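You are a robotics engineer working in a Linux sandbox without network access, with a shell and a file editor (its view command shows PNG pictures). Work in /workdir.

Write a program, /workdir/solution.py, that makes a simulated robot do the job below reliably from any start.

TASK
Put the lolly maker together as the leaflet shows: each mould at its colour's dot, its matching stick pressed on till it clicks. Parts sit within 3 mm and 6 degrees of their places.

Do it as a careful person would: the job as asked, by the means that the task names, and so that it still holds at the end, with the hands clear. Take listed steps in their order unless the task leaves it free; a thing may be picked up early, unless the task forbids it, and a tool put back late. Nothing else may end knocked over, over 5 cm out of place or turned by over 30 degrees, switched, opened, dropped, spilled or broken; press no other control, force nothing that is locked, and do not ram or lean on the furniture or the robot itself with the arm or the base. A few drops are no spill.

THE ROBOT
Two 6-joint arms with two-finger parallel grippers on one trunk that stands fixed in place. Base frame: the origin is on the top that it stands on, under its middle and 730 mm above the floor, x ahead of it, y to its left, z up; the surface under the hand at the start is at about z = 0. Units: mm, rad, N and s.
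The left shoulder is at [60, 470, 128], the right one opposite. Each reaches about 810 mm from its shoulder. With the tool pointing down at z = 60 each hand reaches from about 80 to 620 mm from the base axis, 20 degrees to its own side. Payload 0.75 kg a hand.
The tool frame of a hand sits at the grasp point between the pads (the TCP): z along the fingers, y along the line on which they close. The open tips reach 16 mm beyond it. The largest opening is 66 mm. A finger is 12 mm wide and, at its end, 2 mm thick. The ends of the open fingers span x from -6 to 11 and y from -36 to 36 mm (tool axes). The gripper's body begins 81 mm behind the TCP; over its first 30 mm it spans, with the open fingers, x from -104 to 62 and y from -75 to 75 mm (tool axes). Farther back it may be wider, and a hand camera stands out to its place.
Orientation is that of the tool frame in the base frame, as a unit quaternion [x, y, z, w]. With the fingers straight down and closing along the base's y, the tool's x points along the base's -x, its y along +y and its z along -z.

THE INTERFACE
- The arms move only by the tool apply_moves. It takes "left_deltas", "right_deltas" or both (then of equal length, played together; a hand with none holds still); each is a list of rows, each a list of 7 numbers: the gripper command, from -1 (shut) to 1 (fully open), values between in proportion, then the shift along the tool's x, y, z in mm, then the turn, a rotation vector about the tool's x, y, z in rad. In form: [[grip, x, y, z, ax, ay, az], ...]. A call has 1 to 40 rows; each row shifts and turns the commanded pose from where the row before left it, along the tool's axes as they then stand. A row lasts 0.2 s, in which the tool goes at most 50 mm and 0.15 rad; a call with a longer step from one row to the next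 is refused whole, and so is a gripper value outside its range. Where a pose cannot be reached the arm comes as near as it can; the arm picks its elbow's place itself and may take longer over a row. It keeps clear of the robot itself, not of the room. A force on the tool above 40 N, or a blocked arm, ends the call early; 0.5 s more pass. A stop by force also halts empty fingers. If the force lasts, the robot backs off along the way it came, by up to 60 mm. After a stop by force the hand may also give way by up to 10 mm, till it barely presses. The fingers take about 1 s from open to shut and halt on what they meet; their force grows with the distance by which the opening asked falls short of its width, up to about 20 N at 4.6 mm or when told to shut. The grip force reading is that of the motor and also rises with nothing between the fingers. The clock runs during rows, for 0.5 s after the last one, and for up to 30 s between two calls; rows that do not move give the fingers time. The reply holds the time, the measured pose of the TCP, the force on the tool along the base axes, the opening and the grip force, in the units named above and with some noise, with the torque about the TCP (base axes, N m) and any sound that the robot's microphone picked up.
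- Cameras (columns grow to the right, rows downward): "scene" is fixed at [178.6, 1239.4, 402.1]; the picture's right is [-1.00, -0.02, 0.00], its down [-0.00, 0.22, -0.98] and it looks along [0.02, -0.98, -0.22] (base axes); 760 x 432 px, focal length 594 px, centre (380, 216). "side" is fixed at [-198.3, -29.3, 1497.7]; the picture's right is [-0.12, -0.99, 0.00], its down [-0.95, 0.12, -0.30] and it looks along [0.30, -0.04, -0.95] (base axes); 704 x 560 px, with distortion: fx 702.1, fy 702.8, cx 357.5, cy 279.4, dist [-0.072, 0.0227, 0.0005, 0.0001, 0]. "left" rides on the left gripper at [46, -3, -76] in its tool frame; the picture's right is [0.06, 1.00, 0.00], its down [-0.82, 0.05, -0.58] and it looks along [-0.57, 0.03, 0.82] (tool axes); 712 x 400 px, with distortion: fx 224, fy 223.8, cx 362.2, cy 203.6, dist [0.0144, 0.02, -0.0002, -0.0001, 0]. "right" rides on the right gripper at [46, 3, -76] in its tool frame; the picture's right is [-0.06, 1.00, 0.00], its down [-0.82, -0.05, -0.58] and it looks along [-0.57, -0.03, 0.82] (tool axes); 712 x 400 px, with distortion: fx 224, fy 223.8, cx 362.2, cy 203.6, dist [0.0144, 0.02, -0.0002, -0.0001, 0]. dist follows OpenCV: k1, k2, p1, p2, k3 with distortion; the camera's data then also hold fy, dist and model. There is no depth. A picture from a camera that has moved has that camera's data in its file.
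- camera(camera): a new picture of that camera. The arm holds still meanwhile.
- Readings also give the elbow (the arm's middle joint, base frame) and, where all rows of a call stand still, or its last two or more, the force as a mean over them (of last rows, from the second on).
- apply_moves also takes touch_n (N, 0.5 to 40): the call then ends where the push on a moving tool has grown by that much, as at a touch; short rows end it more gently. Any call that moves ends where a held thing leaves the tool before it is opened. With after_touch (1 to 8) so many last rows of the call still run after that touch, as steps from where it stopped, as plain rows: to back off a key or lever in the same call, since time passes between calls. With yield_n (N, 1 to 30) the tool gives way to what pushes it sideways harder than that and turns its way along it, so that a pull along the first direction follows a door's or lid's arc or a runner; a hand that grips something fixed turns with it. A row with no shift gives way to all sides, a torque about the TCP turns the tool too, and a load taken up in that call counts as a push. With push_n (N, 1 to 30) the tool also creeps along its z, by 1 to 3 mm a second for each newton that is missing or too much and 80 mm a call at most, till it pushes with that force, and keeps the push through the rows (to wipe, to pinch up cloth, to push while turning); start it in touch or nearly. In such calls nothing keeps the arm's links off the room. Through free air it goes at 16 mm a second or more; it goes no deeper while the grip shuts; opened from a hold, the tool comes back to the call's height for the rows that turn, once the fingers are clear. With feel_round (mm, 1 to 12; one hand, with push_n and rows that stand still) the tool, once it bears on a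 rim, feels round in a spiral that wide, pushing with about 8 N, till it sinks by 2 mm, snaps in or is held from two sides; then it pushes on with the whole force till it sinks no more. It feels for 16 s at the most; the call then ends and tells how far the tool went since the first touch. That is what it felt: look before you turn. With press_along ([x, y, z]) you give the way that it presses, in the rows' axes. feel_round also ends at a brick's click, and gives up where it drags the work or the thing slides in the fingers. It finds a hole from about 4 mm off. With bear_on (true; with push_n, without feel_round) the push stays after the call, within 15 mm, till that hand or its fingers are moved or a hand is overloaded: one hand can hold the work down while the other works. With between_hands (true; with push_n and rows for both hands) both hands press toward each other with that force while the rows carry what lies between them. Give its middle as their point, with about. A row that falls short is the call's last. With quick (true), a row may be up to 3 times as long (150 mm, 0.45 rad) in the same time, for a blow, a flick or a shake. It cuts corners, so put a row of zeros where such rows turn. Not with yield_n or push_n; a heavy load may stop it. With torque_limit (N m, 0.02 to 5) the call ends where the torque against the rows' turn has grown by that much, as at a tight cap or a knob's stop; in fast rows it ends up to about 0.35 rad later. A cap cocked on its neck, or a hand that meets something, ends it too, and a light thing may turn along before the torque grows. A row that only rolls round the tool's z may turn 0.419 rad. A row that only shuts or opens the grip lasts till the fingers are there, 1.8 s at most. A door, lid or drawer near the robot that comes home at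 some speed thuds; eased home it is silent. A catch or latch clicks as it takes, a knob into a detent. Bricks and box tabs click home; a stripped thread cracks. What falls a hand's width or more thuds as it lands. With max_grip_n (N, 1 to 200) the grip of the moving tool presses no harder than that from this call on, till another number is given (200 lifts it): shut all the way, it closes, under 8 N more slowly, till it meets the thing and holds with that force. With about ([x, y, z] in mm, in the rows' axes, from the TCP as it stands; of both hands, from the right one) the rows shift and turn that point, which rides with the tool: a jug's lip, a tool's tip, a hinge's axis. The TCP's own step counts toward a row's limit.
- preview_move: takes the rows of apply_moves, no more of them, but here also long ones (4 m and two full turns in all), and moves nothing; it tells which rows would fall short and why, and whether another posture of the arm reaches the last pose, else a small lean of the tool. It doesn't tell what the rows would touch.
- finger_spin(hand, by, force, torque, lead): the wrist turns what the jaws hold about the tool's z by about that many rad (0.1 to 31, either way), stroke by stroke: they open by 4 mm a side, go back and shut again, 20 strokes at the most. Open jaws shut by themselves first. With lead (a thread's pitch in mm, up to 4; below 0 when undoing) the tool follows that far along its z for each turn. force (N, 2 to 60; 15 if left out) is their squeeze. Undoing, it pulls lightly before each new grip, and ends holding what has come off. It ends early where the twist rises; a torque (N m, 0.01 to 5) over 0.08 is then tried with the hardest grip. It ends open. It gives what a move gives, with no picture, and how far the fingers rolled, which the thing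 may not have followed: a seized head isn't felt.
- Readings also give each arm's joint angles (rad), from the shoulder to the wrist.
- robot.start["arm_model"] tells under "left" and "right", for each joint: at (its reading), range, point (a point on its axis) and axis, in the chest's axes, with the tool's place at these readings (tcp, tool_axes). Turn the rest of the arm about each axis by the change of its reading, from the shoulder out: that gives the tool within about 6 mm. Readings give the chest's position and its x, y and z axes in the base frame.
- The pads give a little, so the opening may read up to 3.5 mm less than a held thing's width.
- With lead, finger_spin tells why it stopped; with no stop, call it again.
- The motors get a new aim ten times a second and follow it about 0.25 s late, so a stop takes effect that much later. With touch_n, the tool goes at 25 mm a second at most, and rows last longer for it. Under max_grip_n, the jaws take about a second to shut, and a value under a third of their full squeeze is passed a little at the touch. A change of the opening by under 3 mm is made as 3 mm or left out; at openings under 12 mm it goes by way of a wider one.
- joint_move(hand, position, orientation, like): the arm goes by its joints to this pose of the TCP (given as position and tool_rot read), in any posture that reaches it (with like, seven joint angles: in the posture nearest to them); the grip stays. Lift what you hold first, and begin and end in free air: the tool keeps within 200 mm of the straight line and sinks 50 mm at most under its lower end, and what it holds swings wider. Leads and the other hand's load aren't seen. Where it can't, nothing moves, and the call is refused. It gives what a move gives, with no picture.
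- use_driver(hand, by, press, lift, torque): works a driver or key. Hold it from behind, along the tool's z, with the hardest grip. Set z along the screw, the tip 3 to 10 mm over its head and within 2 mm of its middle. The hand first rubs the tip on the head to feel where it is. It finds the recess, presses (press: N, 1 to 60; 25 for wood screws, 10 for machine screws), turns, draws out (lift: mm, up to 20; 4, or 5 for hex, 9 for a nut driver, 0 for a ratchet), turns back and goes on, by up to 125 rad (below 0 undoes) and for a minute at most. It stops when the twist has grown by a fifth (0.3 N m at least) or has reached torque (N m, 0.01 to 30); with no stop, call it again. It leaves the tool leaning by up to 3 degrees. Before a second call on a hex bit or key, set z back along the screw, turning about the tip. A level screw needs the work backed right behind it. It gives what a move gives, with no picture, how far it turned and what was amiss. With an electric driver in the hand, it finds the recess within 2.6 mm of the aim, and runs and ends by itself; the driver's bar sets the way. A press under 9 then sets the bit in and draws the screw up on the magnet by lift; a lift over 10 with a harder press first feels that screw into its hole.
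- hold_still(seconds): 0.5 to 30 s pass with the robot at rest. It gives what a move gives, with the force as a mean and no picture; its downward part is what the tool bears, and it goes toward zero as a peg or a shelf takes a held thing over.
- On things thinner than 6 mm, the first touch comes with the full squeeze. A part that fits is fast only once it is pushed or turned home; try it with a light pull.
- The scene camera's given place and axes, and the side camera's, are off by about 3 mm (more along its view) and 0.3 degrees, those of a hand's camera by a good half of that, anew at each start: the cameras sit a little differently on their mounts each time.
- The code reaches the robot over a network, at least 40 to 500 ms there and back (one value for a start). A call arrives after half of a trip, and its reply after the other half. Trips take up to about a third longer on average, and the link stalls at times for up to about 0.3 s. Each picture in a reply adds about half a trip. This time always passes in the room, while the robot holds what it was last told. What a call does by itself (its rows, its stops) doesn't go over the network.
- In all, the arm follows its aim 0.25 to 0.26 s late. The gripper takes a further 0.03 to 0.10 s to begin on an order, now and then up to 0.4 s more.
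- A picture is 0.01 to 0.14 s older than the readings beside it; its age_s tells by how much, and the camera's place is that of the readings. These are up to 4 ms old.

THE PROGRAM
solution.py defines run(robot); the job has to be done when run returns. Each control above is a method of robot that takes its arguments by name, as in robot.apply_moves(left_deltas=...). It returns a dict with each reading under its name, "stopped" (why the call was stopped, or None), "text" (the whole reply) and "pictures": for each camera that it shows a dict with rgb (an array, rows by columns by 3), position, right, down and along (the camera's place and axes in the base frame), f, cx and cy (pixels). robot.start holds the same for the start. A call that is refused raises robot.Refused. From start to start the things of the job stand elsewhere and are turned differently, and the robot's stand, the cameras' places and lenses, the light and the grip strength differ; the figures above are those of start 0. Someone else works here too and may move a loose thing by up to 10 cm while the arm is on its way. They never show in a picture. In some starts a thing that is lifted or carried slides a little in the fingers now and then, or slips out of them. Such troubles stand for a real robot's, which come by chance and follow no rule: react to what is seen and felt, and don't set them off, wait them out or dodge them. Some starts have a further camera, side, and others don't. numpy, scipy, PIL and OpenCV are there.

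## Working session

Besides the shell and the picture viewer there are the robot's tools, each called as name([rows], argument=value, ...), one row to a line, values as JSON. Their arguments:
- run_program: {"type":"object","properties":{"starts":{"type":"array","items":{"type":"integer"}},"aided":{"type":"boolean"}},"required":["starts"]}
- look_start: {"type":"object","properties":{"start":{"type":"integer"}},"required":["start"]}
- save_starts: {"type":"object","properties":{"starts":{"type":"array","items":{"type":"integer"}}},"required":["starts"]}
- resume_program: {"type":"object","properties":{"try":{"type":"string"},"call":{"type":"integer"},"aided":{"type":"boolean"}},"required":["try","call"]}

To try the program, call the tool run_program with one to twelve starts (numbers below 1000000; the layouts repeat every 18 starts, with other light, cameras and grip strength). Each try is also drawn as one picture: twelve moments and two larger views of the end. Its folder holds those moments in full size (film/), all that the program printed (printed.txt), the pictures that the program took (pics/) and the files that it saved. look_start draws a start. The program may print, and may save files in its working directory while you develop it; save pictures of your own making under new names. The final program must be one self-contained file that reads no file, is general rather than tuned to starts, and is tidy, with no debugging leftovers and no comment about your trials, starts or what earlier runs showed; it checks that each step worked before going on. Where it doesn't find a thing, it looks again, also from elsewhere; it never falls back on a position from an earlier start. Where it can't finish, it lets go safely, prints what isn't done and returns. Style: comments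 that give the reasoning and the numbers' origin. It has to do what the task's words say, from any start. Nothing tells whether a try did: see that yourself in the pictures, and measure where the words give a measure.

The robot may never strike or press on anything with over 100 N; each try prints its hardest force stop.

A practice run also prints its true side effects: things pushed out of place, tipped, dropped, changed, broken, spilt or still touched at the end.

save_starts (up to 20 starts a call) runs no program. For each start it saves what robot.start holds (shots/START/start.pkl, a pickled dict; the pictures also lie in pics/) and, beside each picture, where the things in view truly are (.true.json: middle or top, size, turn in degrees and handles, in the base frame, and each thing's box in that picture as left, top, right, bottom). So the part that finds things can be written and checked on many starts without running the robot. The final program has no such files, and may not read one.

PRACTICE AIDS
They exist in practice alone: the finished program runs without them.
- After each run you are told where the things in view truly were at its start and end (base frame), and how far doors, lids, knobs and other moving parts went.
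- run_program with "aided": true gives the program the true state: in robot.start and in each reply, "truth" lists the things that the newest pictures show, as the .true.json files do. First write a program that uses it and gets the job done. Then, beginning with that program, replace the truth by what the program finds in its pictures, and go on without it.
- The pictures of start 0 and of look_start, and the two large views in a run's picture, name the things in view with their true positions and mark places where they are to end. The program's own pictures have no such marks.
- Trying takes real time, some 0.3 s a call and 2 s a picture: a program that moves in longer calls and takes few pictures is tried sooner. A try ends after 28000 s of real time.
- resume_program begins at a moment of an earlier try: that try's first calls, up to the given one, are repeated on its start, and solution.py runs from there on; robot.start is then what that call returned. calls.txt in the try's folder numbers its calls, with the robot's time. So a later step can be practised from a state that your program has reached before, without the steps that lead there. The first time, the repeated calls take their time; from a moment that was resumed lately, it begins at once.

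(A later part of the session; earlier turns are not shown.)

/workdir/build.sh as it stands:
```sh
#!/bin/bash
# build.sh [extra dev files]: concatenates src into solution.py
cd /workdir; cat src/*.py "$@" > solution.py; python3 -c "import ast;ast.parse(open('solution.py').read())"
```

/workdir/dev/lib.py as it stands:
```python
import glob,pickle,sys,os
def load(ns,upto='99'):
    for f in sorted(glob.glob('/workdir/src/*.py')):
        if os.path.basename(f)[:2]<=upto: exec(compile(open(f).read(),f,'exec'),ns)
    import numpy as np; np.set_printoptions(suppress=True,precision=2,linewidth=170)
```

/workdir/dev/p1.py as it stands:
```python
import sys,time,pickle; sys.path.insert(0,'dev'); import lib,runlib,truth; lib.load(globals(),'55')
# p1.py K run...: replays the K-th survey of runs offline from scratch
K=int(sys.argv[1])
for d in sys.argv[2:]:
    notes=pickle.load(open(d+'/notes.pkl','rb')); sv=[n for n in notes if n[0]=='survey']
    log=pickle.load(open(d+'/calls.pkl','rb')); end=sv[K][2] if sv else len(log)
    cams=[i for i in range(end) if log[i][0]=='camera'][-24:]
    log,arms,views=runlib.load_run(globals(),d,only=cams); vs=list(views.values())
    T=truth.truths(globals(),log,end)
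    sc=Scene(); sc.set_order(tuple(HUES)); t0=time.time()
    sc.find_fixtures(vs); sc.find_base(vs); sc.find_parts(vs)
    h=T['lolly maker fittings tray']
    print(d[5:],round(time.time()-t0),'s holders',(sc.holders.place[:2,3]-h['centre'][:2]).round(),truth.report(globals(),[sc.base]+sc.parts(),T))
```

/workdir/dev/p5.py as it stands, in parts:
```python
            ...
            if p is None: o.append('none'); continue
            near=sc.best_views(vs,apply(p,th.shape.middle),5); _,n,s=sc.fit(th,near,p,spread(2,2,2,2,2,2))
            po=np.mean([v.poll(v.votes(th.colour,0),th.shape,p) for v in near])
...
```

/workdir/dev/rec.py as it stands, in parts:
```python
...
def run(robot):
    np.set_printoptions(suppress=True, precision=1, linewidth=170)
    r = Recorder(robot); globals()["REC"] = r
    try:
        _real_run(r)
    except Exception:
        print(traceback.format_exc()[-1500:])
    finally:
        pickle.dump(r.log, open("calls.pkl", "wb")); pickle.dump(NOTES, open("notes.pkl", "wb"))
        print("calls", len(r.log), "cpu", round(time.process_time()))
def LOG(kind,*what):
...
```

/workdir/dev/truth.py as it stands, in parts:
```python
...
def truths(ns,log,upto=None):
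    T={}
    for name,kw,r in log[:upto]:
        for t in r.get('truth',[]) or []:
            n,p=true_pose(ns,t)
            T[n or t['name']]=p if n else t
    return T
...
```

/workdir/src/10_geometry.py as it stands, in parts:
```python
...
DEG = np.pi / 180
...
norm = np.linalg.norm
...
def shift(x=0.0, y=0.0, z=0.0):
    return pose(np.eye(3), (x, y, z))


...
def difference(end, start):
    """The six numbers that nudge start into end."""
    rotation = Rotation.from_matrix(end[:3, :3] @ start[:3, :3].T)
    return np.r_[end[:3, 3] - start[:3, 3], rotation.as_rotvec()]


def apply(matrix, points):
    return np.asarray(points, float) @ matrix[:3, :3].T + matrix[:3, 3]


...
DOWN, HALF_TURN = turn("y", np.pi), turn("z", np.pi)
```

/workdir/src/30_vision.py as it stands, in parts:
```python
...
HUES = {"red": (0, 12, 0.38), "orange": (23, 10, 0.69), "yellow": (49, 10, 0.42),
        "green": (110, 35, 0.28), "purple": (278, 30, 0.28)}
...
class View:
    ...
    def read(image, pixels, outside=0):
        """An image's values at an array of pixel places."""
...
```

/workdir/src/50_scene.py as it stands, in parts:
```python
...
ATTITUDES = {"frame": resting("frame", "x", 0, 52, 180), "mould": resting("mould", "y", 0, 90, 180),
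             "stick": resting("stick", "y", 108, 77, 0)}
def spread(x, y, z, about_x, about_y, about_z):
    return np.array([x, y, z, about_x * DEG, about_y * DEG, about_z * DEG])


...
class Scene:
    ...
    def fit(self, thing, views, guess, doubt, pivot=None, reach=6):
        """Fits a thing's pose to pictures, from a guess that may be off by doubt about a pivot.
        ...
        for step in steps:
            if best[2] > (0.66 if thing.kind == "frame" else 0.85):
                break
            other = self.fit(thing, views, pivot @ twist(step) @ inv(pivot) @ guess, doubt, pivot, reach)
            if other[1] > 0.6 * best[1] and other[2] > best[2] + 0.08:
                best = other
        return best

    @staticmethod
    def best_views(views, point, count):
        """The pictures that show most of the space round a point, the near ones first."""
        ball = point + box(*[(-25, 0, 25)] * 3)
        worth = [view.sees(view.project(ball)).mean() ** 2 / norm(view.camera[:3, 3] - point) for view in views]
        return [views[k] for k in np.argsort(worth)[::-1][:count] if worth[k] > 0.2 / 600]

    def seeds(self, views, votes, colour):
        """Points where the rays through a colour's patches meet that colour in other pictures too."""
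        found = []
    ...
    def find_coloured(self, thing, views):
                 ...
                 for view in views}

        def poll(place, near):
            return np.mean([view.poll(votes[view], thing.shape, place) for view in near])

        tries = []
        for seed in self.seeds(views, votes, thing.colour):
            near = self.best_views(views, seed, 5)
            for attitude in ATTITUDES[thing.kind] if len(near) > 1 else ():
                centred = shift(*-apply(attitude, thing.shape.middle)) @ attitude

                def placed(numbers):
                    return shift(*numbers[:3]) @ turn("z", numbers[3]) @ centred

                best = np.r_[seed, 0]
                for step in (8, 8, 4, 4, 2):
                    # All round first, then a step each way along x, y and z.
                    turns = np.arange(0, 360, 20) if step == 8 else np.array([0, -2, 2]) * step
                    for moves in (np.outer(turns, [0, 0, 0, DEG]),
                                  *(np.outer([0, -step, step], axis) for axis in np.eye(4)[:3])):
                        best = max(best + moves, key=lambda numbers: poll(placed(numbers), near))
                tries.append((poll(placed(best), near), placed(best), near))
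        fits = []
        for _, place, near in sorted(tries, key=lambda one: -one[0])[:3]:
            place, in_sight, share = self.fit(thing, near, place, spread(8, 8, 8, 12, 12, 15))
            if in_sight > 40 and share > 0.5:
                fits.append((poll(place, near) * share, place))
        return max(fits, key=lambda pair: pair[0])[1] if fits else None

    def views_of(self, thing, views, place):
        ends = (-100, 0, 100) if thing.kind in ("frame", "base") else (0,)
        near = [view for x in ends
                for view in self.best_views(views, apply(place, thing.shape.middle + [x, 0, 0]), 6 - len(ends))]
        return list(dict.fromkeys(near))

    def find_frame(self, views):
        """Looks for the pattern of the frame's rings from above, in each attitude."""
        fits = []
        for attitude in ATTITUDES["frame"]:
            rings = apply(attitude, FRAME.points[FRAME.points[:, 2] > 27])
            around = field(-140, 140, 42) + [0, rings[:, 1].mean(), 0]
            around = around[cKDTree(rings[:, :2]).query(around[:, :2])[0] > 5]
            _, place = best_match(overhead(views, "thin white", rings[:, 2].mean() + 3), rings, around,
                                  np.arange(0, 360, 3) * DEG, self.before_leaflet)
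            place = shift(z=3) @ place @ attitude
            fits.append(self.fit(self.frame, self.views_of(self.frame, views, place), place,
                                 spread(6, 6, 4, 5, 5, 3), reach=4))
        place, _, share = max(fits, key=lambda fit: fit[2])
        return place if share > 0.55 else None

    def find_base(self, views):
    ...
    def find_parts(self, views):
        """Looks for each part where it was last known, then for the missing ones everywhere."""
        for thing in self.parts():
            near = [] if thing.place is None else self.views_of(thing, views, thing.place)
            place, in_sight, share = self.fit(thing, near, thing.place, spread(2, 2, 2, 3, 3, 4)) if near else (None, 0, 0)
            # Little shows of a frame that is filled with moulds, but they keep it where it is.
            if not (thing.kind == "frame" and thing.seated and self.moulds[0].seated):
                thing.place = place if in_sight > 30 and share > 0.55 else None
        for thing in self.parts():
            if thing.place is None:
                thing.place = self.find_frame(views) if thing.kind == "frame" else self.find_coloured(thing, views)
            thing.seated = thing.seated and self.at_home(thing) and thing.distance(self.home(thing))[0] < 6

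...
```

View /workdir/v/t.png

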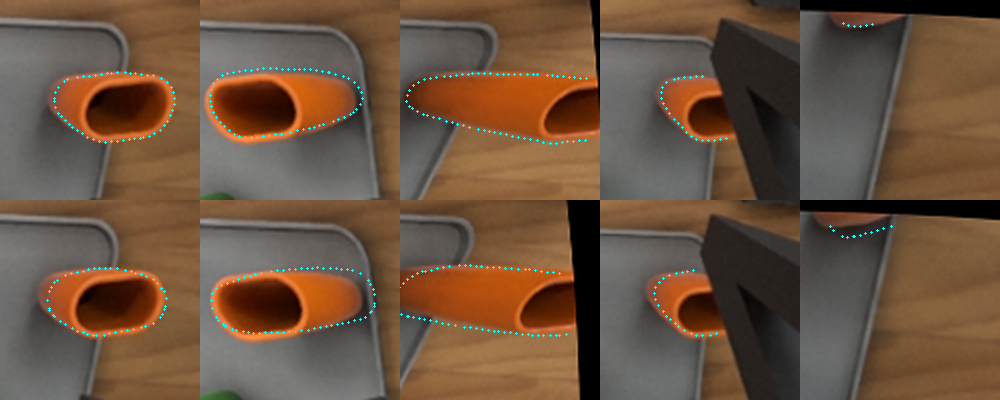

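```bash
cd /workdir && python3 - <<'EOF'
p='src/50_scene.py'; s=open(p).read()
s=s.replace('''    @staticmethod
    def best_views''','''    def fit_across(self, thing, views, guess, doubt, reach=6):
        """Like fit, for pictures from far apart. They disagree by 2 mm or so, which isn't held against it."""
        place = self.fit(thing, views, guess, doubt, reach=reach)[0]
        _, counts, shares = zip(*(self.fit(thing, [view], place, spread(1.5, 1.5, 1, 0.7, 0.7, 1), reach=4) for view in views))
        return place, sum(counts), np.dot(counts, shares) / max(sum(counts), 1)

    @staticmethod
    def best_views''')
s=s.replace('''            for attitude in ATTITUDES[thing.kind] if len(near) > 1 else ():
''','''            for rank, attitude in enumerate(ATTITUDES[thing.kind] if len(near) > 1 else ()):
''')
s=s.replace('''                tries.append((poll(placed(best), near), placed(best), near))
        fits = []
        for _, place, near in sorted(tries, key=lambda one: -one[0])[:3]:
            place, in_sight, share = self.fit(thing, near, place, spread(8, 8, 8, 12, 12, 15))
            if in_sight > 40 and share > 0.5:
                fits.append((poll(place, near) * share, place))
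''','''                tries.append((poll(placed(best), near), 1 - 0.07 * rank, placed(best), near))
        fits = []
        for _, likelihood, place, near in sorted(tries, key=lambda one: -one[0] * one[1])[:4]:
            place, in_sight, share = self.fit_across(thing, near, place, spread(8, 8, 8, 12, 12, 15))
            if in_sight > 40 and share > 0.6:
                fits.append((poll(place, near) * share * likelihood, place))
''')
s=s.replace('''            fits.append(self.fit(self.frame, self.views_of(self.frame, views, place), place,
                                 spread(6, 6, 4, 5, 5, 3), reach=4))
        place, _, share = max(fits, key=lambda fit: fit[2])
        return place if share > 0.55 else None
''','''            if near := self.views_of(self.frame, views, place):
                fits.append(self.fit_across(self.frame, near, place, spread(6, 6, 4, 5, 5, 3), reach=4))
        LOG("frames", [round(f[2], 2) for f in fits])
        place, _, share = max(fits, key=lambda fit: fit[2], default=(None, 0, 0))
        return place if share > 0.6 else None
''')
s=s.replace('''            near = [] if thing.place is None else self.views_of(thing, views, thing.place)
            place, in_sight, share = self.fit(thing, near, thing.place, spread(2, 2, 2, 3, 3, 4)) if near else (None, 0, 0)
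            # Little shows of a frame that is filled with moulds, but they keep it where it is.
            if not (thing.kind == "frame" and thing.seated and self.moulds[0].seated):
                thing.place = place if in_sight > 30 and share > 0.55 else None
''','''            # Little shows of a frame that has moulds in it, but it can't have left its posts.
            if thing.place is not None and not (thing.kind == "frame" and self.moulds[0].seated):
                near, guess, thing.place = self.views_of(thing, views, thing.place), thing.place, None
                if near:
                    place, in_sight, share = self.fit_across(thing, near, guess, spread(2, 2, 2, 3, 3, 4))
                    LOG("again", thing.name, in_sight, round(share, 2))
                    thing.place = place if in_sight > 30 and share > 0.65 else None
''')
open(p,'w').write(s)
EOF
echo 'def LOG(*a):
    if a[0] in ("frames",): print(*a)' > dev/nolog.py; sed -i 's/^def load(ns,upto=.99.):/def load(ns,upto="99"):\n    exec(open("\/workdir\/dev\/nolog.py").read(),ns)/' dev/lib.py
sed -i 's/_,n,s=sc.fit(th/_,n,s=sc.fit_across(th/' dev/p5.py; python3 dev/p5.py runs/012_start0 runs/008_start1;  python3 dev/p1.py 0 runs/012_start0 runs/012_start3 runs/008_start1 runs/008_start14
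```

```text
012_start0 red n287 sh0.90 poll2383 zmin5 | none
012_start0 orange n207 sh0.86 poll1316 zmin4 | n211 sh0.67 poll1163 zmin14
012_start0 yellow n262 sh0.99 poll2204 zmin5 | n263 sh0.66 poll1896 zmin13
012_start0 green n306 sh0.96 poll2369 zmin6 | none
012_start0 purple n280 sh0.99 poll2051 zmin5 | n281 sh0.68 poll1847 zmin12
008_start1 red n285 sh0.99 poll2589 zmin4 | n288 sh0.68 poll2318 zmin12
008_start1 orange n259 sh0.79 poll1932 zmin5 | n238 sh0.64 poll2171 zmin9
008_start1 yellow n361 sh0.99 poll3024 zmin1 | none
008_start1 green n281 sh0.94 poll2610 zmin5 | n280 sh0.62 poll2329 zmin11
008_start1 purple n123 sh0.76 poll1956 zmin-0 | n127 sh0.66 poll1643 zmin8
frames [np.float64(0.98), np.float64(0.31), np.float64(0.38)]
012_start0 12 s holders [-2. -1.] bb:0.7/0 ff:0.6/1 rm:1.1/1 om:2.6/3 ym:0.3/1 gm:0.9/1 pm:0.9/2 rs:0.5/0 os:1.9/1 ys:0.3/1 gs:0.6/1 ps:0.6/0
frames [np.float64(0.97), np.float64(0.58), np.float64(0.55)]
012_start3 13 s holders [-7. -3.] bb:0.4/0 ff:0.5/0 rm:0.5/1 om:2.5/1 ym:0.6/1 gm:0.7/1 pm:0.7/0 rs:1.0/2 os:0.6/1 ys:1.1/1 gs:0.9/0 ps:1.3/2
frames [np.float64(0.97), np.float64(0.64), np.float64(0.53)]
008_start1 13 s holders [4. 4.] bb:0.3/0 ff:1.5/0 rm:0.6/2 om:1.2/4 ym:1.0/2 gm:0.6/1 pm:1.0/2 rs:0.7/1 os:0.4/2 ys:0.6/1 gs:1.4/0 ps:1.1/2
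frames [np.float64(0.98), np.float64(0.29), np.float64(0.59)]
008_start14 13 s holders [-4. -6.] bb:1.0/0 ff:1.3/1 rm:0.6/1 om:0.7/3 ym:0.3/0 gm:0.7/1 pm:1.3/1 rs:1.2/2 os:0.9/2 ys:1.4/1 gs:1.4/4 ps:1.6/1
```

```bash
cd /workdir && ./build.sh dev/rec.py && cat > dev/sum.py <<'EOF'
# sum.py run...: one-paragraph summary of each run, with the true end state
import sys,pickle,glob; sys.path.insert(0,'dev'); import numpy as np,truth,lib; lib.load(globals(),'20'); HUES=('red','orange','yellow','green','purple')
for d in [d for a in sys.argv[1:] for d in sorted(glob.glob(f'runs/{a}*'))]:
    try: log=pickle.load(open(d+'/calls.pkl','rb')); notes=pickle.load(open(d+'/notes.pkl','rb'))
    except Exception as e: print(d,e); continue
    o=[]; last=None
    for k,w,i in notes:
        if k=='leg':
            n=''.join(x[0] for x in w[0].split()); o.append((f' {n}:' if n!=last else '>')+w[1]+('' if w[3] else '@')); last=n
        elif k=='setback': o.append(f'\n   !{i} {w[0]}\n  '); last=None
        elif k=='retry': o.append(f'(retry{i})')
        elif k=='press': o.append(f'[{"" if w[0] else "NO "}{w[3][2]:.0f}N,{w[2][2]:.0f}]')
        elif k=='misses' and w[1].max()>1: o.append(f' cal{w[0]}{w[1]}')
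        elif k=='missing' and w[0]: o.append(f' missing{w[0]}')
        elif k=='seated' and (w[0]>3.5 or w[1]>5): o.append(f'<{w[0]},{w[1]}>')
    heard=[(i,r['heard']) for i,(n,kw,r) in enumerate(log) if r.get('heard') and r['heard']!=['snap']]
    T=truth.truths(globals(),log); e=''
    if 'base' in T:
        bad=[]; b=T['base']; worst=[0,0]
        if b[1,1]*0+b[0,1]<0: b=b@HALF_TURN
        for n,h,m in [('frame',shift(z=36),16)]+[(f'{c} {k}',shift(44*(j-2),0,z),m) for k,z,m in(('mould',16,41),('stick',98,-10)) for j,c in enumerate(HUES)]:
            if n in T:
                dist=norm(apply(T[n],(0,0,m))-apply(b@h,(0,0,m))); ang=min(norm(difference(T[n]@w,b@h)[3:]) for w in(np.eye(4),HALF_TURN))/DEG
                if dist>2.5 or ang>4.5: bad.append(f'{n} {dist:.1f}/{ang:.0f}')
                worst=np.maximum(worst,[dist,ang])
        e=f'worst {worst[0]:.1f}/{worst[1]:.0f} {bad[:3] or ""}'
    print(d[5:],len(log),''.join(o),'\n   =>',e,heard or '',open(d+'/printed.txt').read().strip().split('\n')[-2][-150:])
EOF
```

```text
(no output)
```

run_program(starts=[0,1,2,3,4,5], aided=true)

```text
start 0: the program ran to its end; ended at 1626 s after 1058 calls; force stops 0; side effects: lolly stick red is still touched; picture: runs/013_start0/film.png
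truly, at the start (base frame, mm): lolly maker base middle [280.0, -100.0, 32.0], turned -90.0 degrees; lolly frame middle [408.0, 254.0, 21.0], turned -89.0 degrees; red lolly mould middle [318.0, 241.0, 46.0], turned -90.0 degrees; orange lolly mould middle [224.0, 384.0, 46.0], turned -171.0 degrees; yellow lolly mould middle [243.0, 122.0, 46.0], turned 89.0 degrees; green lolly mould middle [302.0, 307.0, 46.0], turned -89.0 degrees; purple lolly mould middle [215.0, 261.0, 46.0], turned 34.0 degrees; red lolly stick middle [203.0, -434.0, 25.0], turned 104.0 degrees; orange lolly stick middle [247.0, -600.0, 20.0], turned -134.0 degrees; yellow lolly stick middle [403.0, -400.0, 25.0], turned -121.0 degrees; green lolly stick middle [212.0, -344.0, 25.0], turned 99.0 degrees; purple lolly stick middle [360.0, -477.0, 68.0], turned -89.0 degrees; lolly maker parts tray middle [328.0, 252.0, 5.0], turned -89.0 degrees; lolly maker leaflet middle [608.0, -100.0, 133.0], turned -91.0 degrees; lolly maker fittings tray middle [315.0, -427.0, 36.0], turned -89.0 degrees
truly, at the end (base frame, mm): lolly maker base middle [280.0, -100.0, 32.0], turned -90.0 degrees; lolly frame middle [280.0, -99.0, 52.0], turned -90.0 degrees; red lolly mould middle [280.0, -8.0, 121.0], turned -90.0 degrees; orange lolly mould middle [280.0, -56.0, 57.0], turned 92.0 degrees; yellow lolly mould middle [280.0, -99.0, 57.0], turned 90.0 degrees; green lolly mould middle [280.0, -144.0, 57.0], turned -89.0 degrees; purple lolly mould middle [280.0, -188.0, 57.0], turned 90.0 degrees; red lolly stick middle [280.0, -9.0, 152.0], turned -90.0 degrees; orange lolly stick middle [247.0, -600.0, 20.0], turned -134.0 degrees; yellow lolly stick middle [403.0, -400.0, 25.0], turned -121.0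 degrees; green lolly stick middle [212.0, -344.0, 25.0], turned 99.0 degrees; purple lolly stick middle [360.0, -477.0, 68.0], turned -89.0 degrees; lolly maker parts tray middle [328.0, 252.0, 5.0], turned -89.0 degrees; lolly maker leaflet middle [608.0, -100.0, 133.0], turned -91.0 degrees
Looking again, as the frame isn't where it was expected.
Looking again, as there is no clear way.
Looking again, as the red stick doesn't go down to its place.
Looking again, as the red stick isn't where it was expected.
Traceback (most recent call last):
  File "solution.py", line 1505, in run
    self.bring_home(thing)
    ~~~~~~~~~~~~~~~^^^^^^^
  File "solution.py", line 1469, in bring_home
    self.do_leg(thing, leg)
    ~~~~~~~~~~~^^^^^^^^^^^^
  File "solution.py", line 1446, in do_leg
    self.put_in(leg, way_in)
    ~~~~~~~~~~~^^^^^^^^^^^^^
  File "solution.py", line 1412, in put_in
    raise Setback(f"the {thing.name} doesn't go down to its place")
<run_path>.Setback: the red stick doesn't go down to its place

During handling of the above exception, another exception occurred:

Traceback (most recent call last):
  File "solution.py", line 1544, in run
    _real_run(r)
    ~~~~~~~~~^^^
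  File "solution.py", line 1517, in run
    Job(robot).run()
    ~~~~~~~~~~~~~~^^
  File "solution.py", line 1507, in run
    LOG("setback", str(setback))
    ~~~^^^^^^^^^^^^^^^^^^^^^^^^^
  File "solution.py", line 1558, in LOG
    if kind=='setback' and sum(n[0]=='setback' for n in NOTES)>=MAXSET: raise RuntimeError('too many setbacks')
                                                                        ^^^^^^^^^^^^^^^^^^^^^^^^^^^^^^^^^^^^^^^
RuntimeError: too many setbacks

calls 1059 cpu 89

start 1: the program ran to its end; ended at 2074 s after 1072 calls; force stops 0; side effects: none; picture: runs/013_start1/film.png
truly, at the start (base frame, mm): lolly maker base middle [322.0, -98.0, 32.0], turned -91.0 degrees; lolly frame middle [410.0, 215.0, 21.0], turned -90.0 degrees; red lolly mould middle [305.0, 160.0, 46.0], turned -90.0 degrees; orange lolly mould middle [215.0, 289.0, 46.0], turned -126.0 degrees; yellow lolly mould middle [171.0, 114.0, 41.0], turned 141.0 degrees; green lolly mould middle [305.0, 270.0, 46.0], turned -90.0 degrees; purple lolly mould middle [153.0, 206.0, 41.0], turned -39.0 degrees; red lolly stick middle [239.0, -410.0, 25.0], turned -67.0 degrees; orange lolly stick middle [290.0, -594.0, 20.0], turned -109.0 degrees; yellow lolly stick middle [354.0, -391.0, 25.0], turned -88.0 degrees; green lolly stick middle [272.0, -288.0, 24.0], turned 156.0 degrees; purple lolly stick middle [434.0, -496.0, 25.0], turned 160.0 degrees; lolly maker parts tray middle [330.0, 215.0, 5.0], turned -90.0 degrees; lolly maker fittings tray middle [328.0, -422.0, 36.0], turned -91.0 degrees; lolly maker leaflet middle [593.0, -75.0, 133.0], turned -88.0 degrees
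truly, at the end (base frame, mm): lolly maker base middle [322.0, -98.0, 32.0], turned -91.0 degrees; lolly frame middle [322.0, -97.0, 52.0], turned -91.0 degrees; red lolly mould middle [108.0, -89.0, 14.0], turned 67.0 degrees; orange lolly mould middle [322.0, -54.0, 57.0], turned 90.0 degrees; yellow lolly mould middle [322.0, -98.0, 57.0], turned 90.0 degrees; green lolly mould middle [321.0, -142.0, 57.0], turned 89.0 degrees; purple lolly mould middle [320.0, -186.0, 57.0], turned 88.0 degrees; red lolly stick middle [137.0, -47.0, 16.0], turned -126.0 degrees; orange lolly stick middle [290.0, -594.0, 20.0], turned -109.0 degrees; yellow lolly stick middle [354.0, -391.0, 25.0], turned -88.0 degrees; green lolly stick middle [272.0, -288.0, 24.0], turned 156.0 degrees; purple lolly stick middle [434.0, -496.0, 25.0], turned 160.0 degrees; lolly maker fittings tray middle [328.0, -422.0, 36.0], turned -91.0 degrees; lolly maker parts tray middle [330.0, 215.0, 5.0], turned -90.0 degrees
Looking again, as the pose is out of reach.
Looking again, as the base isn't where it was.
Looking again, as the arm didn't get where it was sent.
Looking again, as the frame isn't in sight.
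Traceback (most recent call last):
  File "solution.py", line 1505, in run
    self.bring_home(thing)
    ~~~~~~~~~~~~~~~^^^^^^^
  File "solution.py", line 1463, in bring_home
    raise Setback(f"the {thing.name} isn't in sight")
<run_path>.Setback: the frame isn't in sight

During handling of the above exception, another exception occurred:

Traceback (most recent call last):
  File "solution.py", line 1544, in run
    _real_run(r)
    ~~~~~~~~~^^^
  File "solution.py", line 1517, in run
    Job(robot).run()
    ~~~~~~~~~~~~~~^^
  File "solution.py", line 1507, in run
    LOG("setback", str(setback))
    ~~~^^^^^^^^^^^^^^^^^^^^^^^^^
  File "solution.py", line 1558, in LOG
    if kind=='setback' and sum(n[0]=='setback' for n in NOTES)>=MAXSET: raise RuntimeError('too many setbacks')
                                                                        ^^^^^^^^^^^^^^^^^^^^^^^^^^^^^^^^^^^^^^^
RuntimeError: too many setbacks

calls 1073 cpu 147

start 2: the program ran to its end; ended at 1683 s after 1022 calls; force stops 1, the hardest at 60 N; side effects: none; picture: runs/013_start2/film.png
truly, at the start (base frame, mm): lolly maker base middle [265.0, -101.0, 32.0], turned -88.0 degrees; lolly frame middle [490.0, 198.0, 19.0], turned -164.0 degrees; red lolly mould middle [305.0, 194.0, 46.0], turned 176.0 degrees; orange lolly mould middle [166.0, 330.0, 41.0], turned 116.0 degrees; yellow lolly mould middle [245.0, 144.0, 46.0], turned 38.0 degrees; green lolly mould middle [346.0, 294.0, 46.0], turned -81.0 degrees; purple lolly mould middle [209.0, 223.0, 46.0], turned 171.0 degrees; red lolly stick middle [276.0, -460.0, 68.0], turned -92.0 degrees; orange lolly stick middle [217.0, -603.0, 26.0], turned -109.0 degrees; yellow lolly stick middle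 [405.0, -408.0, 25.0], turned -125.0 degrees; green lolly stick middle [255.0, -374.0, 25.0], turned 145.0 degrees; purple lolly stick middle [406.0, -492.0, 25.0], turned -96.0 degrees; lolly maker parts tray middle [330.0, 215.0, 5.0], turned -90.0 degrees; lolly maker leaflet middle [608.0, -136.0, 133.0], turned -92.0 degrees; lolly maker fittings tray middle [321.0, -462.0, 36.0], turned -92.0 degrees
truly, at the end (base frame, mm): lolly maker base middle [265.0, -101.0, 32.0], turned -88.0 degrees; lolly frame middle [264.0, -100.0, 52.0], turned -88.0 degrees; red lolly mould middle [272.0, -460.0, 112.0], turned -92.0 degrees; orange lolly mould middle [263.0, -57.0, 57.0], turned -88.0 degrees; yellow lolly mould middle [265.0, -101.0, 57.0], turned -87.0 degrees; green lolly mould middle [266.0, -145.0, 57.0], turned -87.0 degrees; purple lolly mould middle [268.0, -189.0, 57.0], turned -88.0 degrees; red lolly stick middle [273.0, -460.0, 143.0], turned -92.0 degrees; orange lolly stick middle [217.0, -603.0, 26.0], turned -109.0 degrees; yellow lolly stick middle [405.0, -408.0, 25.0], turned -125.0 degrees; green lolly stick middle [255.0, -374.0, 25.0], turned 145.0 degrees; purple lolly stick middle [406.0, -492.0, 25.0], turned -96.0 degrees; lolly maker fittings tray middle [321.0, -462.0, 36.0], turned -92.0 degrees; lolly maker parts tray middle [330.0, 215.0, 5.0], turned -90.0 degrees
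Looking again, as the red stick doesn't go down to its place.
Looking again, as stopped in row 10 (right hand): the force on the tool passed its limit at 60 N (the readings are from after the stop); the commanded pose is now the measured one.
Looking again, as the red mould isn't where it was expected.
Looking again, as the arm didn't get where it was sent.
Traceback (most recent call last):
  File "solution.py", line 1505, in run
    self.bring_home(thing)
    ~~~~~~~~~~~~~~~^^^^^^^
  File "solution.py", line 1469, in bring_home
    self.do_leg(thing, leg)
    ~~~~~~~~~~~^^^^^^^^^^^^
  File "solution.py", line 1439, in do_leg
    self.take(arm, thing, leg.grasp)
    ~~~~~~~~~^^^^^^^^^^^^^^^^^^^^^^^
  File "solution.py", line 1352, in take
    self.measure(thing, arm.look(), spread(1.5, 1.5, 1.5, 2, 2, 2), reach=5)
    ~~~~~~~~~~~~^^^^^^^^^^^^^^^^^^^^^^^^^^^^^^^^^^^^^^^^^^^^^^^^^^^^^^^^^^^^
  File "solution.py", line 1317, in measure
    raise Setback(f"the {thing.name} isn't where it was expected")
<run_path>.Setback: the red mould isn't where it was expected

During handling of the above exception, another exception occurred:

Traceback (most recent call last):
  File "solution.py", line 1544, in run
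    _real_run(r)
    ~~~~~~~~~^^^
  File "solution.py", line 1517, in run
    Job(robot).run()
    ~~~~~~~~~~~~~~^^
  File "solution.py", line 1507, in run
    LOG("setback", str(setback))
    ~~~^^^^^^^^^^^^^^^^^^^^^^^^^
  File "solution.py", line 1558, in LOG
    if kind=='setback' and sum(n[0]=='setback' for n in NOTES)>=MAXSET: raise RuntimeError('too many setbacks')
                                                                        ^^^^^^^^^^^^^^^^^^^^^^^^^^^^^^^^^^^^^^^
RuntimeError: too many setbacks

calls 1023 cpu 90

start 3: the program ran to its end; ended at 1597 s after 1009 calls; force stops 1, the hardest at 40 N; side effects: none; picture: runs/013_start3/film.png
truly, at the start (base frame, mm): lolly maker base middle [280.0, 0.0, 32.0], turned -90.0 degrees; lolly frame middle [398.0, 407.0, 19.0], turned 89.0 degrees; red lolly mould middle [327.0, 274.0, 46.0], turned -165.0 degrees; orange lolly mould middle [146.0, 305.0, 41.0], turned 18.0 degrees; yellow lolly mould middle [242.0, 232.0, 46.0], turned -136.0 degrees; green lolly mould middle [327.0, 355.0, 46.0], turned 60.0 degrees; purple lolly mould middle [263.0, 328.0, 46.0], turned 100.0 degrees; red lolly stick middle [163.0, -349.0, 20.0], turned -101.0 degrees; orange lolly stick middle [238.0, -482.0, 25.0], turned 116.0 degrees; yellow lolly stick middle [354.0, -281.0, 25.0], turned -128.0 degrees; green lolly stick middle [207.0, -227.0, 26.0], turned 150.0 degrees; purple lolly stick middle [332.0, -462.0, 25.0], turned -62.0 degrees; lolly maker parts tray middle [330.0, 315.0, 5.0], turned -90.0 degrees; lolly maker leaflet middle [598.0, 19.0, 133.0], turned -88.0 degrees; lolly maker fittings tray middle [325.0, -361.0, 36.0], turned -92.0 degrees
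truly, at the end (base frame, mm): lolly maker base middle [280.0, 0.0, 32.0], turned -90.0 degrees; lolly frame middle [280.0, 0.0, 52.0], turned 90.0 degrees; red lolly mould middle [281.0, 89.0, 57.0], turned -89.0 degrees; orange lolly mould middle [280.0, 44.0, 57.0], turned -90.0 degrees; yellow lolly mould middle [280.0, 0.0, 57.0], turned 90.0 degrees; green lolly mould middle [280.0, -44.0, 57.0], turned 91.0 degrees; purple lolly mould middle [280.0, -88.0, 57.0], turned 92.0 degrees; red lolly stick middle [282.0, 88.0, 88.0], turned 91.0 degrees; orange lolly stick middle [238.0, -482.0, 25.0], turned 116.0 degrees; yellow lolly stick middle [354.0, -281.0, 25.0], turned -128.0 degrees; green lolly stick middle [207.0, -227.0, 26.0], turned 150.0 degrees; purple lolly stick middle [332.0, -462.0, 25.0], turned -62.0 degrees; lolly maker fittings tray middle [325.0, -361.0, 36.0], turned -92.0 degrees; lolly maker parts tray middle [330.0, 315.0, 5.0], turned -90.0 degrees
Looking again, as there is no clear way.
Looking again, as the red stick doesn't go down to its place.
Looking again, as stopped in row 2 (left hand): the force on the tool passed its limit at 40 N (the readings are from after the stop); the commanded pose is now the measured one.
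Looking again, as the arm didn't get where it was sent.
Traceback (most recent call last):
  File "solution.py", line 1505, in run
    self.bring_home(thing)
    ~~~~~~~~~~~~~~~^^^^^^^
  File "solution.py", line 1463, in bring_home
    raise Setback(f"the {thing.name} isn't in sight")
<run_path>.Setback: the red mould isn't in sight

During handling of the above exception, another exception occurred:

Traceback (most recent call last):
  File "solution.py", line 1544, in run
    _real_run(r)
    ~~~~~~~~~^^^
  File "solution.py", line 1517, in run
    Job(robot).run()
    ~~~~~~~~~~~~~~^^
  File "solution.py", line 1507, in run
    LOG("setback", str(setback))
    ~~~^^^^^^^^^^^^^^^^^^^^^^^^^
  File "solution.py", line 1558, in LOG
    if kind=='setback' and sum(n[0]=='setback' for n in NOTES)>=MAXSET: raise RuntimeError('too many setbacks')
                                                                        ^^^^^^^^^^^^^^^^^^^^^^^^^^^^^^^^^^^^^^^
RuntimeError: too many setbacks

calls 1010 cpu 73

start 4: the program ran to its end; ended at 1466 s after 812 calls; force stops 0; side effects: none; picture: runs/013_start4/film.png
truly, at the start (base frame, mm): lolly maker base middle [280.0, -100.0, 32.0], turned -90.0 degrees; lolly frame middle [433.0, 353.0, 19.0], turned 69.0 degrees; red lolly mould middle [308.0, 186.0, 46.0], turned -87.0 degrees; orange lolly mould middle [162.0, 238.0, 41.0], turned -178.0 degrees; yellow lolly mould middle [289.0, 125.0, 46.0], turned 132.0 degrees; green lolly mould middle [316.0, 274.0, 46.0], turned 1.0 degrees; purple lolly mould middle [224.0, 244.0, 46.0], turned 172.0 degrees; red lolly stick middle [294.0, -390.0, 25.0], turned -167.0 degrees; orange lolly stick middle [259.0, -537.0, 25.0], turned 62.0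 degrees; yellow lolly stick middle [409.0, -344.0, 25.0], turned -165.0 degrees; green lolly stick middle [245.0, -316.0, 25.0], turned -155.0 degrees; purple lolly stick middle [394.0, -435.0, 25.0], turned -48.0 degrees; lolly maker parts tray middle [330.0, 242.0, 5.0], turned -87.0 degrees; lolly maker fittings tray middle [337.0, -426.0, 36.0], turned -89.0 degrees; lolly maker leaflet middle [613.0, -31.0, 133.0], turned -90.0 degrees
truly, at the end (base frame, mm): lolly maker base middle [280.0, -100.0, 32.0], turned -90.0 degrees; lolly frame middle [280.0, -100.0, 52.0], turned 90.0 degrees; red lolly mould middle [281.0, -12.0, 57.0], turned 92.0 degrees; orange lolly mould middle [280.0, -56.0, 57.0], turned 92.0 degrees; yellow lolly mould middle [280.0, -100.0, 57.0], turned 91.0 degrees; green lolly mould middle [281.0, -144.0, 57.0], turned -92.0 degrees; purple lolly mould middle [280.0, -189.0, 57.0], turned -90.0 degrees; red lolly stick middle [281.0, -12.0, 108.0], turned 94.0 degrees; orange lolly stick middle [259.0, -537.0, 25.0], turned 62.0 degrees; yellow lolly stick middle [409.0, -344.0, 25.0], turned -165.0 degrees; green lolly stick middle [245.0, -316.0, 25.0], turned -155.0 degrees; purple lolly stick middle [394.0, -435.0, 25.0], turned -48.0 degrees; lolly maker parts tray middle [330.0, 242.0, 5.0], turned -87.0 degrees; lolly maker fittings tray middle [337.0, -426.0, 36.0], turned -89.0 degrees
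Looking again, as the base isn't where it was.
Looking again, as stopped in row 8 (left hand): the held thing left the tool; the commanded pose is now the measured one.
Looking again, as the red stick isn't where it was expected.
Looking again, as the arm didn't get where it was sent.
Traceback (most recent call last):
  File "solution.py", line 1500, in run
    self.survey()
    ~~~~~~~~~~~^^
  File "solution.py", line 1303, in survey
    views += [view for arm in self.arms for view in self.sweep(arm, from_elsewhere)]
                                                    ~~~~~~~~~~^^^^^^^^^^^^^^^^^^^^^
  File "solution.py", line 1233, in sweep
    self.travel(arm, posture)
    ~~~~~~~~~~~^^^^^^^^^^^^^^
  File "solution.py", line 1204, in travel
    raise Setback("the arm didn't get where it was sent")
<run_path>.Setback: the arm didn't get where it was sent

During handling of the above exception, another exception occurred:

Traceback (most recent call last):
  File "solution.py", line 1544, in run
    _real_run(r)
    ~~~~~~~~~^^^
  File "solution.py", line 1517, in run
    Job(robot).run()
    ~~~~~~~~~~~~~~^^
  File "solution.py", line 1507, in run
    LOG("setback", str(setback))
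    ~~~^^^^^^^^^^^^^^^^^^^^^^^^^
  File "solution.py", line 1558, in LOG
    if kind=='setback' and sum(n[0]=='setback' for n in NOTES)>=MAXSET: raise RuntimeError('too many setbacks')
                                                                        ^^^^^^^^^^^^^^^^^^^^^^^^^^^^^^^^^^^^^^^
RuntimeError: too many setbacks

calls 813 cpu 90

start 5: the program ran to its end; ended at 1564 s after 1173 calls; force stops 0; side effects: lolly stick red is still touched; picture: runs/013_start5/film.png
truly, at the start (base frame, mm): lolly maker base middle [280.0, -100.0, 32.0], turned -90.0 degrees; lolly frame middle [441.0, 211.0, 21.0], turned -87.0 degrees; red lolly mould middle [340.0, 183.0, 46.0], turned -74.0 degrees; orange lolly mould middle [290.0, 337.0, 46.0], turned 83.0 degrees; yellow lolly mould middle [231.0, 151.0, 46.0], turned 99.0 degrees; green lolly mould middle [311.0, 289.0, 46.0], turned -94.0 degrees; purple lolly mould middle [217.0, 244.0, 46.0], turned -163.0 degrees; red lolly stick middle [248.0, -463.0, 25.0], turned -70.0 degrees; orange lolly stick middle [223.0, -538.0, 25.0], turned -67.0 degrees; yellow lolly stick middle [418.0, -392.0, 25.0], turned 52.0 degrees; green lolly stick middle [193.0, -365.0, 20.0], turned 165.0 degrees; purple lolly stick middle [378.0, -511.0, 68.0], turned -91.0 degrees; lolly maker parts tray middle [332.0, 232.0, 5.0], turned -94.0 degrees; lolly maker leaflet middle [605.0, -124.0, 133.0], turned -92.0 degrees; lolly maker fittings tray middle [334.0, -460.0, 36.0], turned -91.0 degrees
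truly, at the end (base frame, mm): lolly maker base middle [281.0, -99.0, 32.0], turned -91.0 degrees; lolly frame middle [282.0, -99.0, 54.0], turned -91.0 degrees; red lolly mould middle [284.0, -11.0, 64.0], turned -91.0 degrees; orange lolly mould middle [282.0, -55.0, 57.0], turned 91.0 degrees; yellow lolly mould middle [281.0, -99.0, 57.0], turned 89.0 degrees; green lolly mould middle [281.0, -143.0, 57.0], turned -89.0 degrees; purple lolly mould middle [280.0, -188.0, 57.0], turned -91.0 degrees; red lolly stick middle [284.0, -11.0, 95.0], turned 90.0 degrees; orange lolly stick middle [223.0, -538.0, 25.0], turned -67.0 degrees; yellow lolly stick middle [418.0, -392.0, 25.0], turned 52.0 degrees; green lolly stick middle [193.0, -365.0, 20.0], turned 165.0 degrees; purple lolly stick middle [378.0, -511.0, 68.0], turned -91.0 degrees; lolly maker parts tray middle [332.0, 232.0, 5.0], turned -94.0 degrees; lolly maker leaflet middle [605.0, -124.0, 133.0], turned -92.0 degrees
Looking again, as the base isn't where it was.
Looking again, as the arm didn't get where it was sent.
Looking again, as the red mould doesn't go down to its place.
Looking again, as the red stick doesn't go down to its place.
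Traceback (most recent call last):
  File "solution.py", line 1505, in run
    self.bring_home(thing)
    ~~~~~~~~~~~~~~~^^^^^^^
  File "solution.py", line 1469, in bring_home
    self.do_leg(thing, leg)
    ~~~~~~~~~~~^^^^^^^^^^^^
  File "solution.py", line 1446, in do_leg
    self.put_in(leg, way_in)
    ~~~~~~~~~~~^^^^^^^^^^^^^
  File "solution.py", line 1412, in put_in
    raise Setback(f"the {thing.name} doesn't go down to its place")
<run_path>.Setback: the red stick doesn't go down to its place

During handling of the above exception, another exception occurred:

Traceback (most recent call last):
  File "solution.py", line 1544, in run
    _real_run(r)
    ~~~~~~~~~^^^
  File "solution.py", line 1517, in run
    Job(robot).run()
    ~~~~~~~~~~~~~~^^
  File "solution.py", line 1507, in run
    LOG("setback", str(setback))
    ~~~^^^^^^^^^^^^^^^^^^^^^^^^^
  File "solution.py", line 1558, in LOG
    if kind=='setback' and sum(n[0]=='setback' for n in NOTES)>=MAXSET: raise RuntimeError('too many setbacks')
                                                                        ^^^^^^^^^^^^^^^^^^^^^^^^^^^^^^^^^^^^^^^
RuntimeError: too many setbacks

calls 1174 cpu 84
```

```bash
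cd /workdir && sed -i "s/r\['heard'\]!=\['snap'\]/True/" dev/sum.py && python3 dev/sum.py 013 | cut -c1-330; python3 - <<'EOF'
p='/workdir/dev/rec.py'; s=open(p).read()
s=s.replace("print(traceback.format_exc()[-1500:])","t=traceback.format_exc(); print(t[-30:] if 'too many setbacks' in t[-30:] else t[-700:])")
open(p,'w').write(s)
EOF
```

```text
013_start0 1059  f:Lx0@
   !103 the frame isn't where it was expected
   f:Lx0@
   !168 there is no clear way
   f:Lx15@>Rx0 rm:Lx0 om:Ly15 ym:Ly30 gm:Ly30 pm:Lx0@>Ry0 rs:Rby135@>Ly70(retry556)(retry567)(retry579)(retry591)
   !592 the red stick doesn't go down to its place
   rm:Ly60 rs:Ly70
   !693 the red stick isn't where it was expected
   missing['red stick'] missing['red mould'] rm:Ly60 rs:Rx0(retry944)[NO 36N,-2](retry982)[NO 29N,-1](retry1021)[NO 32N,-1](retry1058)
   !1059 the red stick doesn't go down to its place
   
   => worst 549.2/114 ['red mould 64.1/0', 'red stick 64.1/0', 'orange stick 549.2/114'] [(965, 'snap')] 
013_start1 1073  f:Lx0@>Rx0 rm:Lx0
   !190 the pose is out of reach
   rm:Ry0 om:Ly15<4.5,4.2> ym:Ly30 gm:Lx0@>Ry0 pm:Lx0@>Ry0 rs:Rby120@>Ly70(retry501)(retry514)
   !517 the base isn't where it was
   missing['red mould'] missing['frame']
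   !697 the arm didn't get where it was sent
   missing['frame'] missing['frame', 'orange mould'] missing['frame']
   !886 the frame isn't in sight
   missing['frame'] missing['frame'] missing['frame', 'orange mould']
   !1073 the frame isn't in sight
   
   => worst 545.2/123 ['red mould 233.5/89', 'red stick 203.3/92', 'orange stick 545.2/109']  
013_start2 1023  cal18[0.8 0.9 1.5] f:Lx0@>Rx0 rm:Lx0 om:Ly15(retry207) ym:Ly30 gm:Ly30 pm:Lx0@>Ry0 rs:Rx0[NO 33N,-2](retry410)[NO 30N,-1](retry445)[NO 24N,-0](retry481)[NO 31N,-1](retry516)
   !517 the red stick doesn't go down to its place
  
   !522 stopped in row 10 (right hand): the force on the tool passed its limit at 60 N (the readings are from after the stop); the commanded pose is now the measured one
   missing['red stick'] missing['red stick'] missing['red stick'] rm:Ry0
   !713 the red mould isn't where it was expected
   missing['red stick']
   !828 the arm didn't get where it was sent
   missing['red stick'] missing['red stick'] missing['red stick'] rm:Ry0
   !1023 the red mould isn't where it was expected
   
   => worst 551.4/118 ['red mould 450.4/4', 'red stick 450.5/4', 'orange stick 551.4/118'] [(393, 'snap')] 
013_start3 1010 
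   !33 there is no clear way
   f:Lx0 rm:Lx0 om:Ly0 ym:Ly0 gm:Ly15 pm:Ly30 rs:Rby135@>Ly77(retry385)(retry397)(retry408)>Lx0[NO 37N,-0](retry458)[NO 36N,0](retry483)[NO 37N,0](retry507)[NO 39N,0](retry536)
   !537 the red stick doesn't go down to its place
   rs:Lx15[NO 36N,0](retry634)
   !660 stopped in row 2 (left hand): the force on the tool passed its limit at 40 N (the readings are from after the stop); the commanded pose is now the measured one
   missing['red mould'] missing['red mould']
   !823 the arm didn't get where it was sent
   missing['red mould'] missing['red mould'] missing['red mould']
   !1010 the red mould isn't in sight
   
   => worst 531.4/126 ['orange stick 531.4/110', 'yellow stick 297.3/112', 'green stick 206.5/126'] [(444, 'snap')] 
013_start4 813  f:Lx0@>Rx0 rm:Lx0 om:Ly15 ym:Ly30 gm:Ly30 pm:Lx0@>Ry0 rs:Rby120@>Ly63(retry398)
   !403 the base isn't where it was
   rm:Ly60
   !475 stopped in row 8 (left hand): the held thing left the tool; the commanded pose is now the measured one
   rm:Ly45 rs:Ly45
   !568 the red stick isn't where it was expected
   missing['red mould', 'red stick'] missing['frame', 'red mould']
   !743 the arm didn't get where it was sent
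   missing['frame', 'red mould', 'red stick']
   !813 the arm didn't get where it was sent
   
   => worst 485.6/124 ['red stick 20.0/4', 'orange stick 485.6/110', 'yellow stick 283.1/124']  
013_start5 1174  f:Lx0@>Rx0 rm:Lx0 om:Ly15<4.2,2.0> ym:Ry30 gm:Ly30 pm:Lx0@>Ry0 rs:Rby135@>Ly70(retry426)
   !430 the base isn't where it was
   rm:Ly45 rs:Ly45
   !531 the arm didn't get where it was sent
   missing['red mould', 'red stick'] missing['red mould'] rm:Ly30(retry748)(retry755)(retry762)(retry769)
   !770 the red mould doesn't go down to its place
   rm:Ry30 rs:Rx0[NO 30N,-1](retry907)[NO 31N,0](retry934)[NO 26N,-1](retry961)[NO 34N,1](retry988)
   !989 the red stick doesn't go down to its place
   rs:Rx15[NO 31N,1](retry1088)[NO 23N,0](retry1115)[NO 32N,-0](retry1141)[NO 23N,-0](retry1173)
   !1174 the red stick doesn't go down to its place
   
   => worst 490.6/125 ['red mould 7.2/1', 'red stick 7.2/1', 'orange stick 490.6/110'] [(892, 'snap')] 
```

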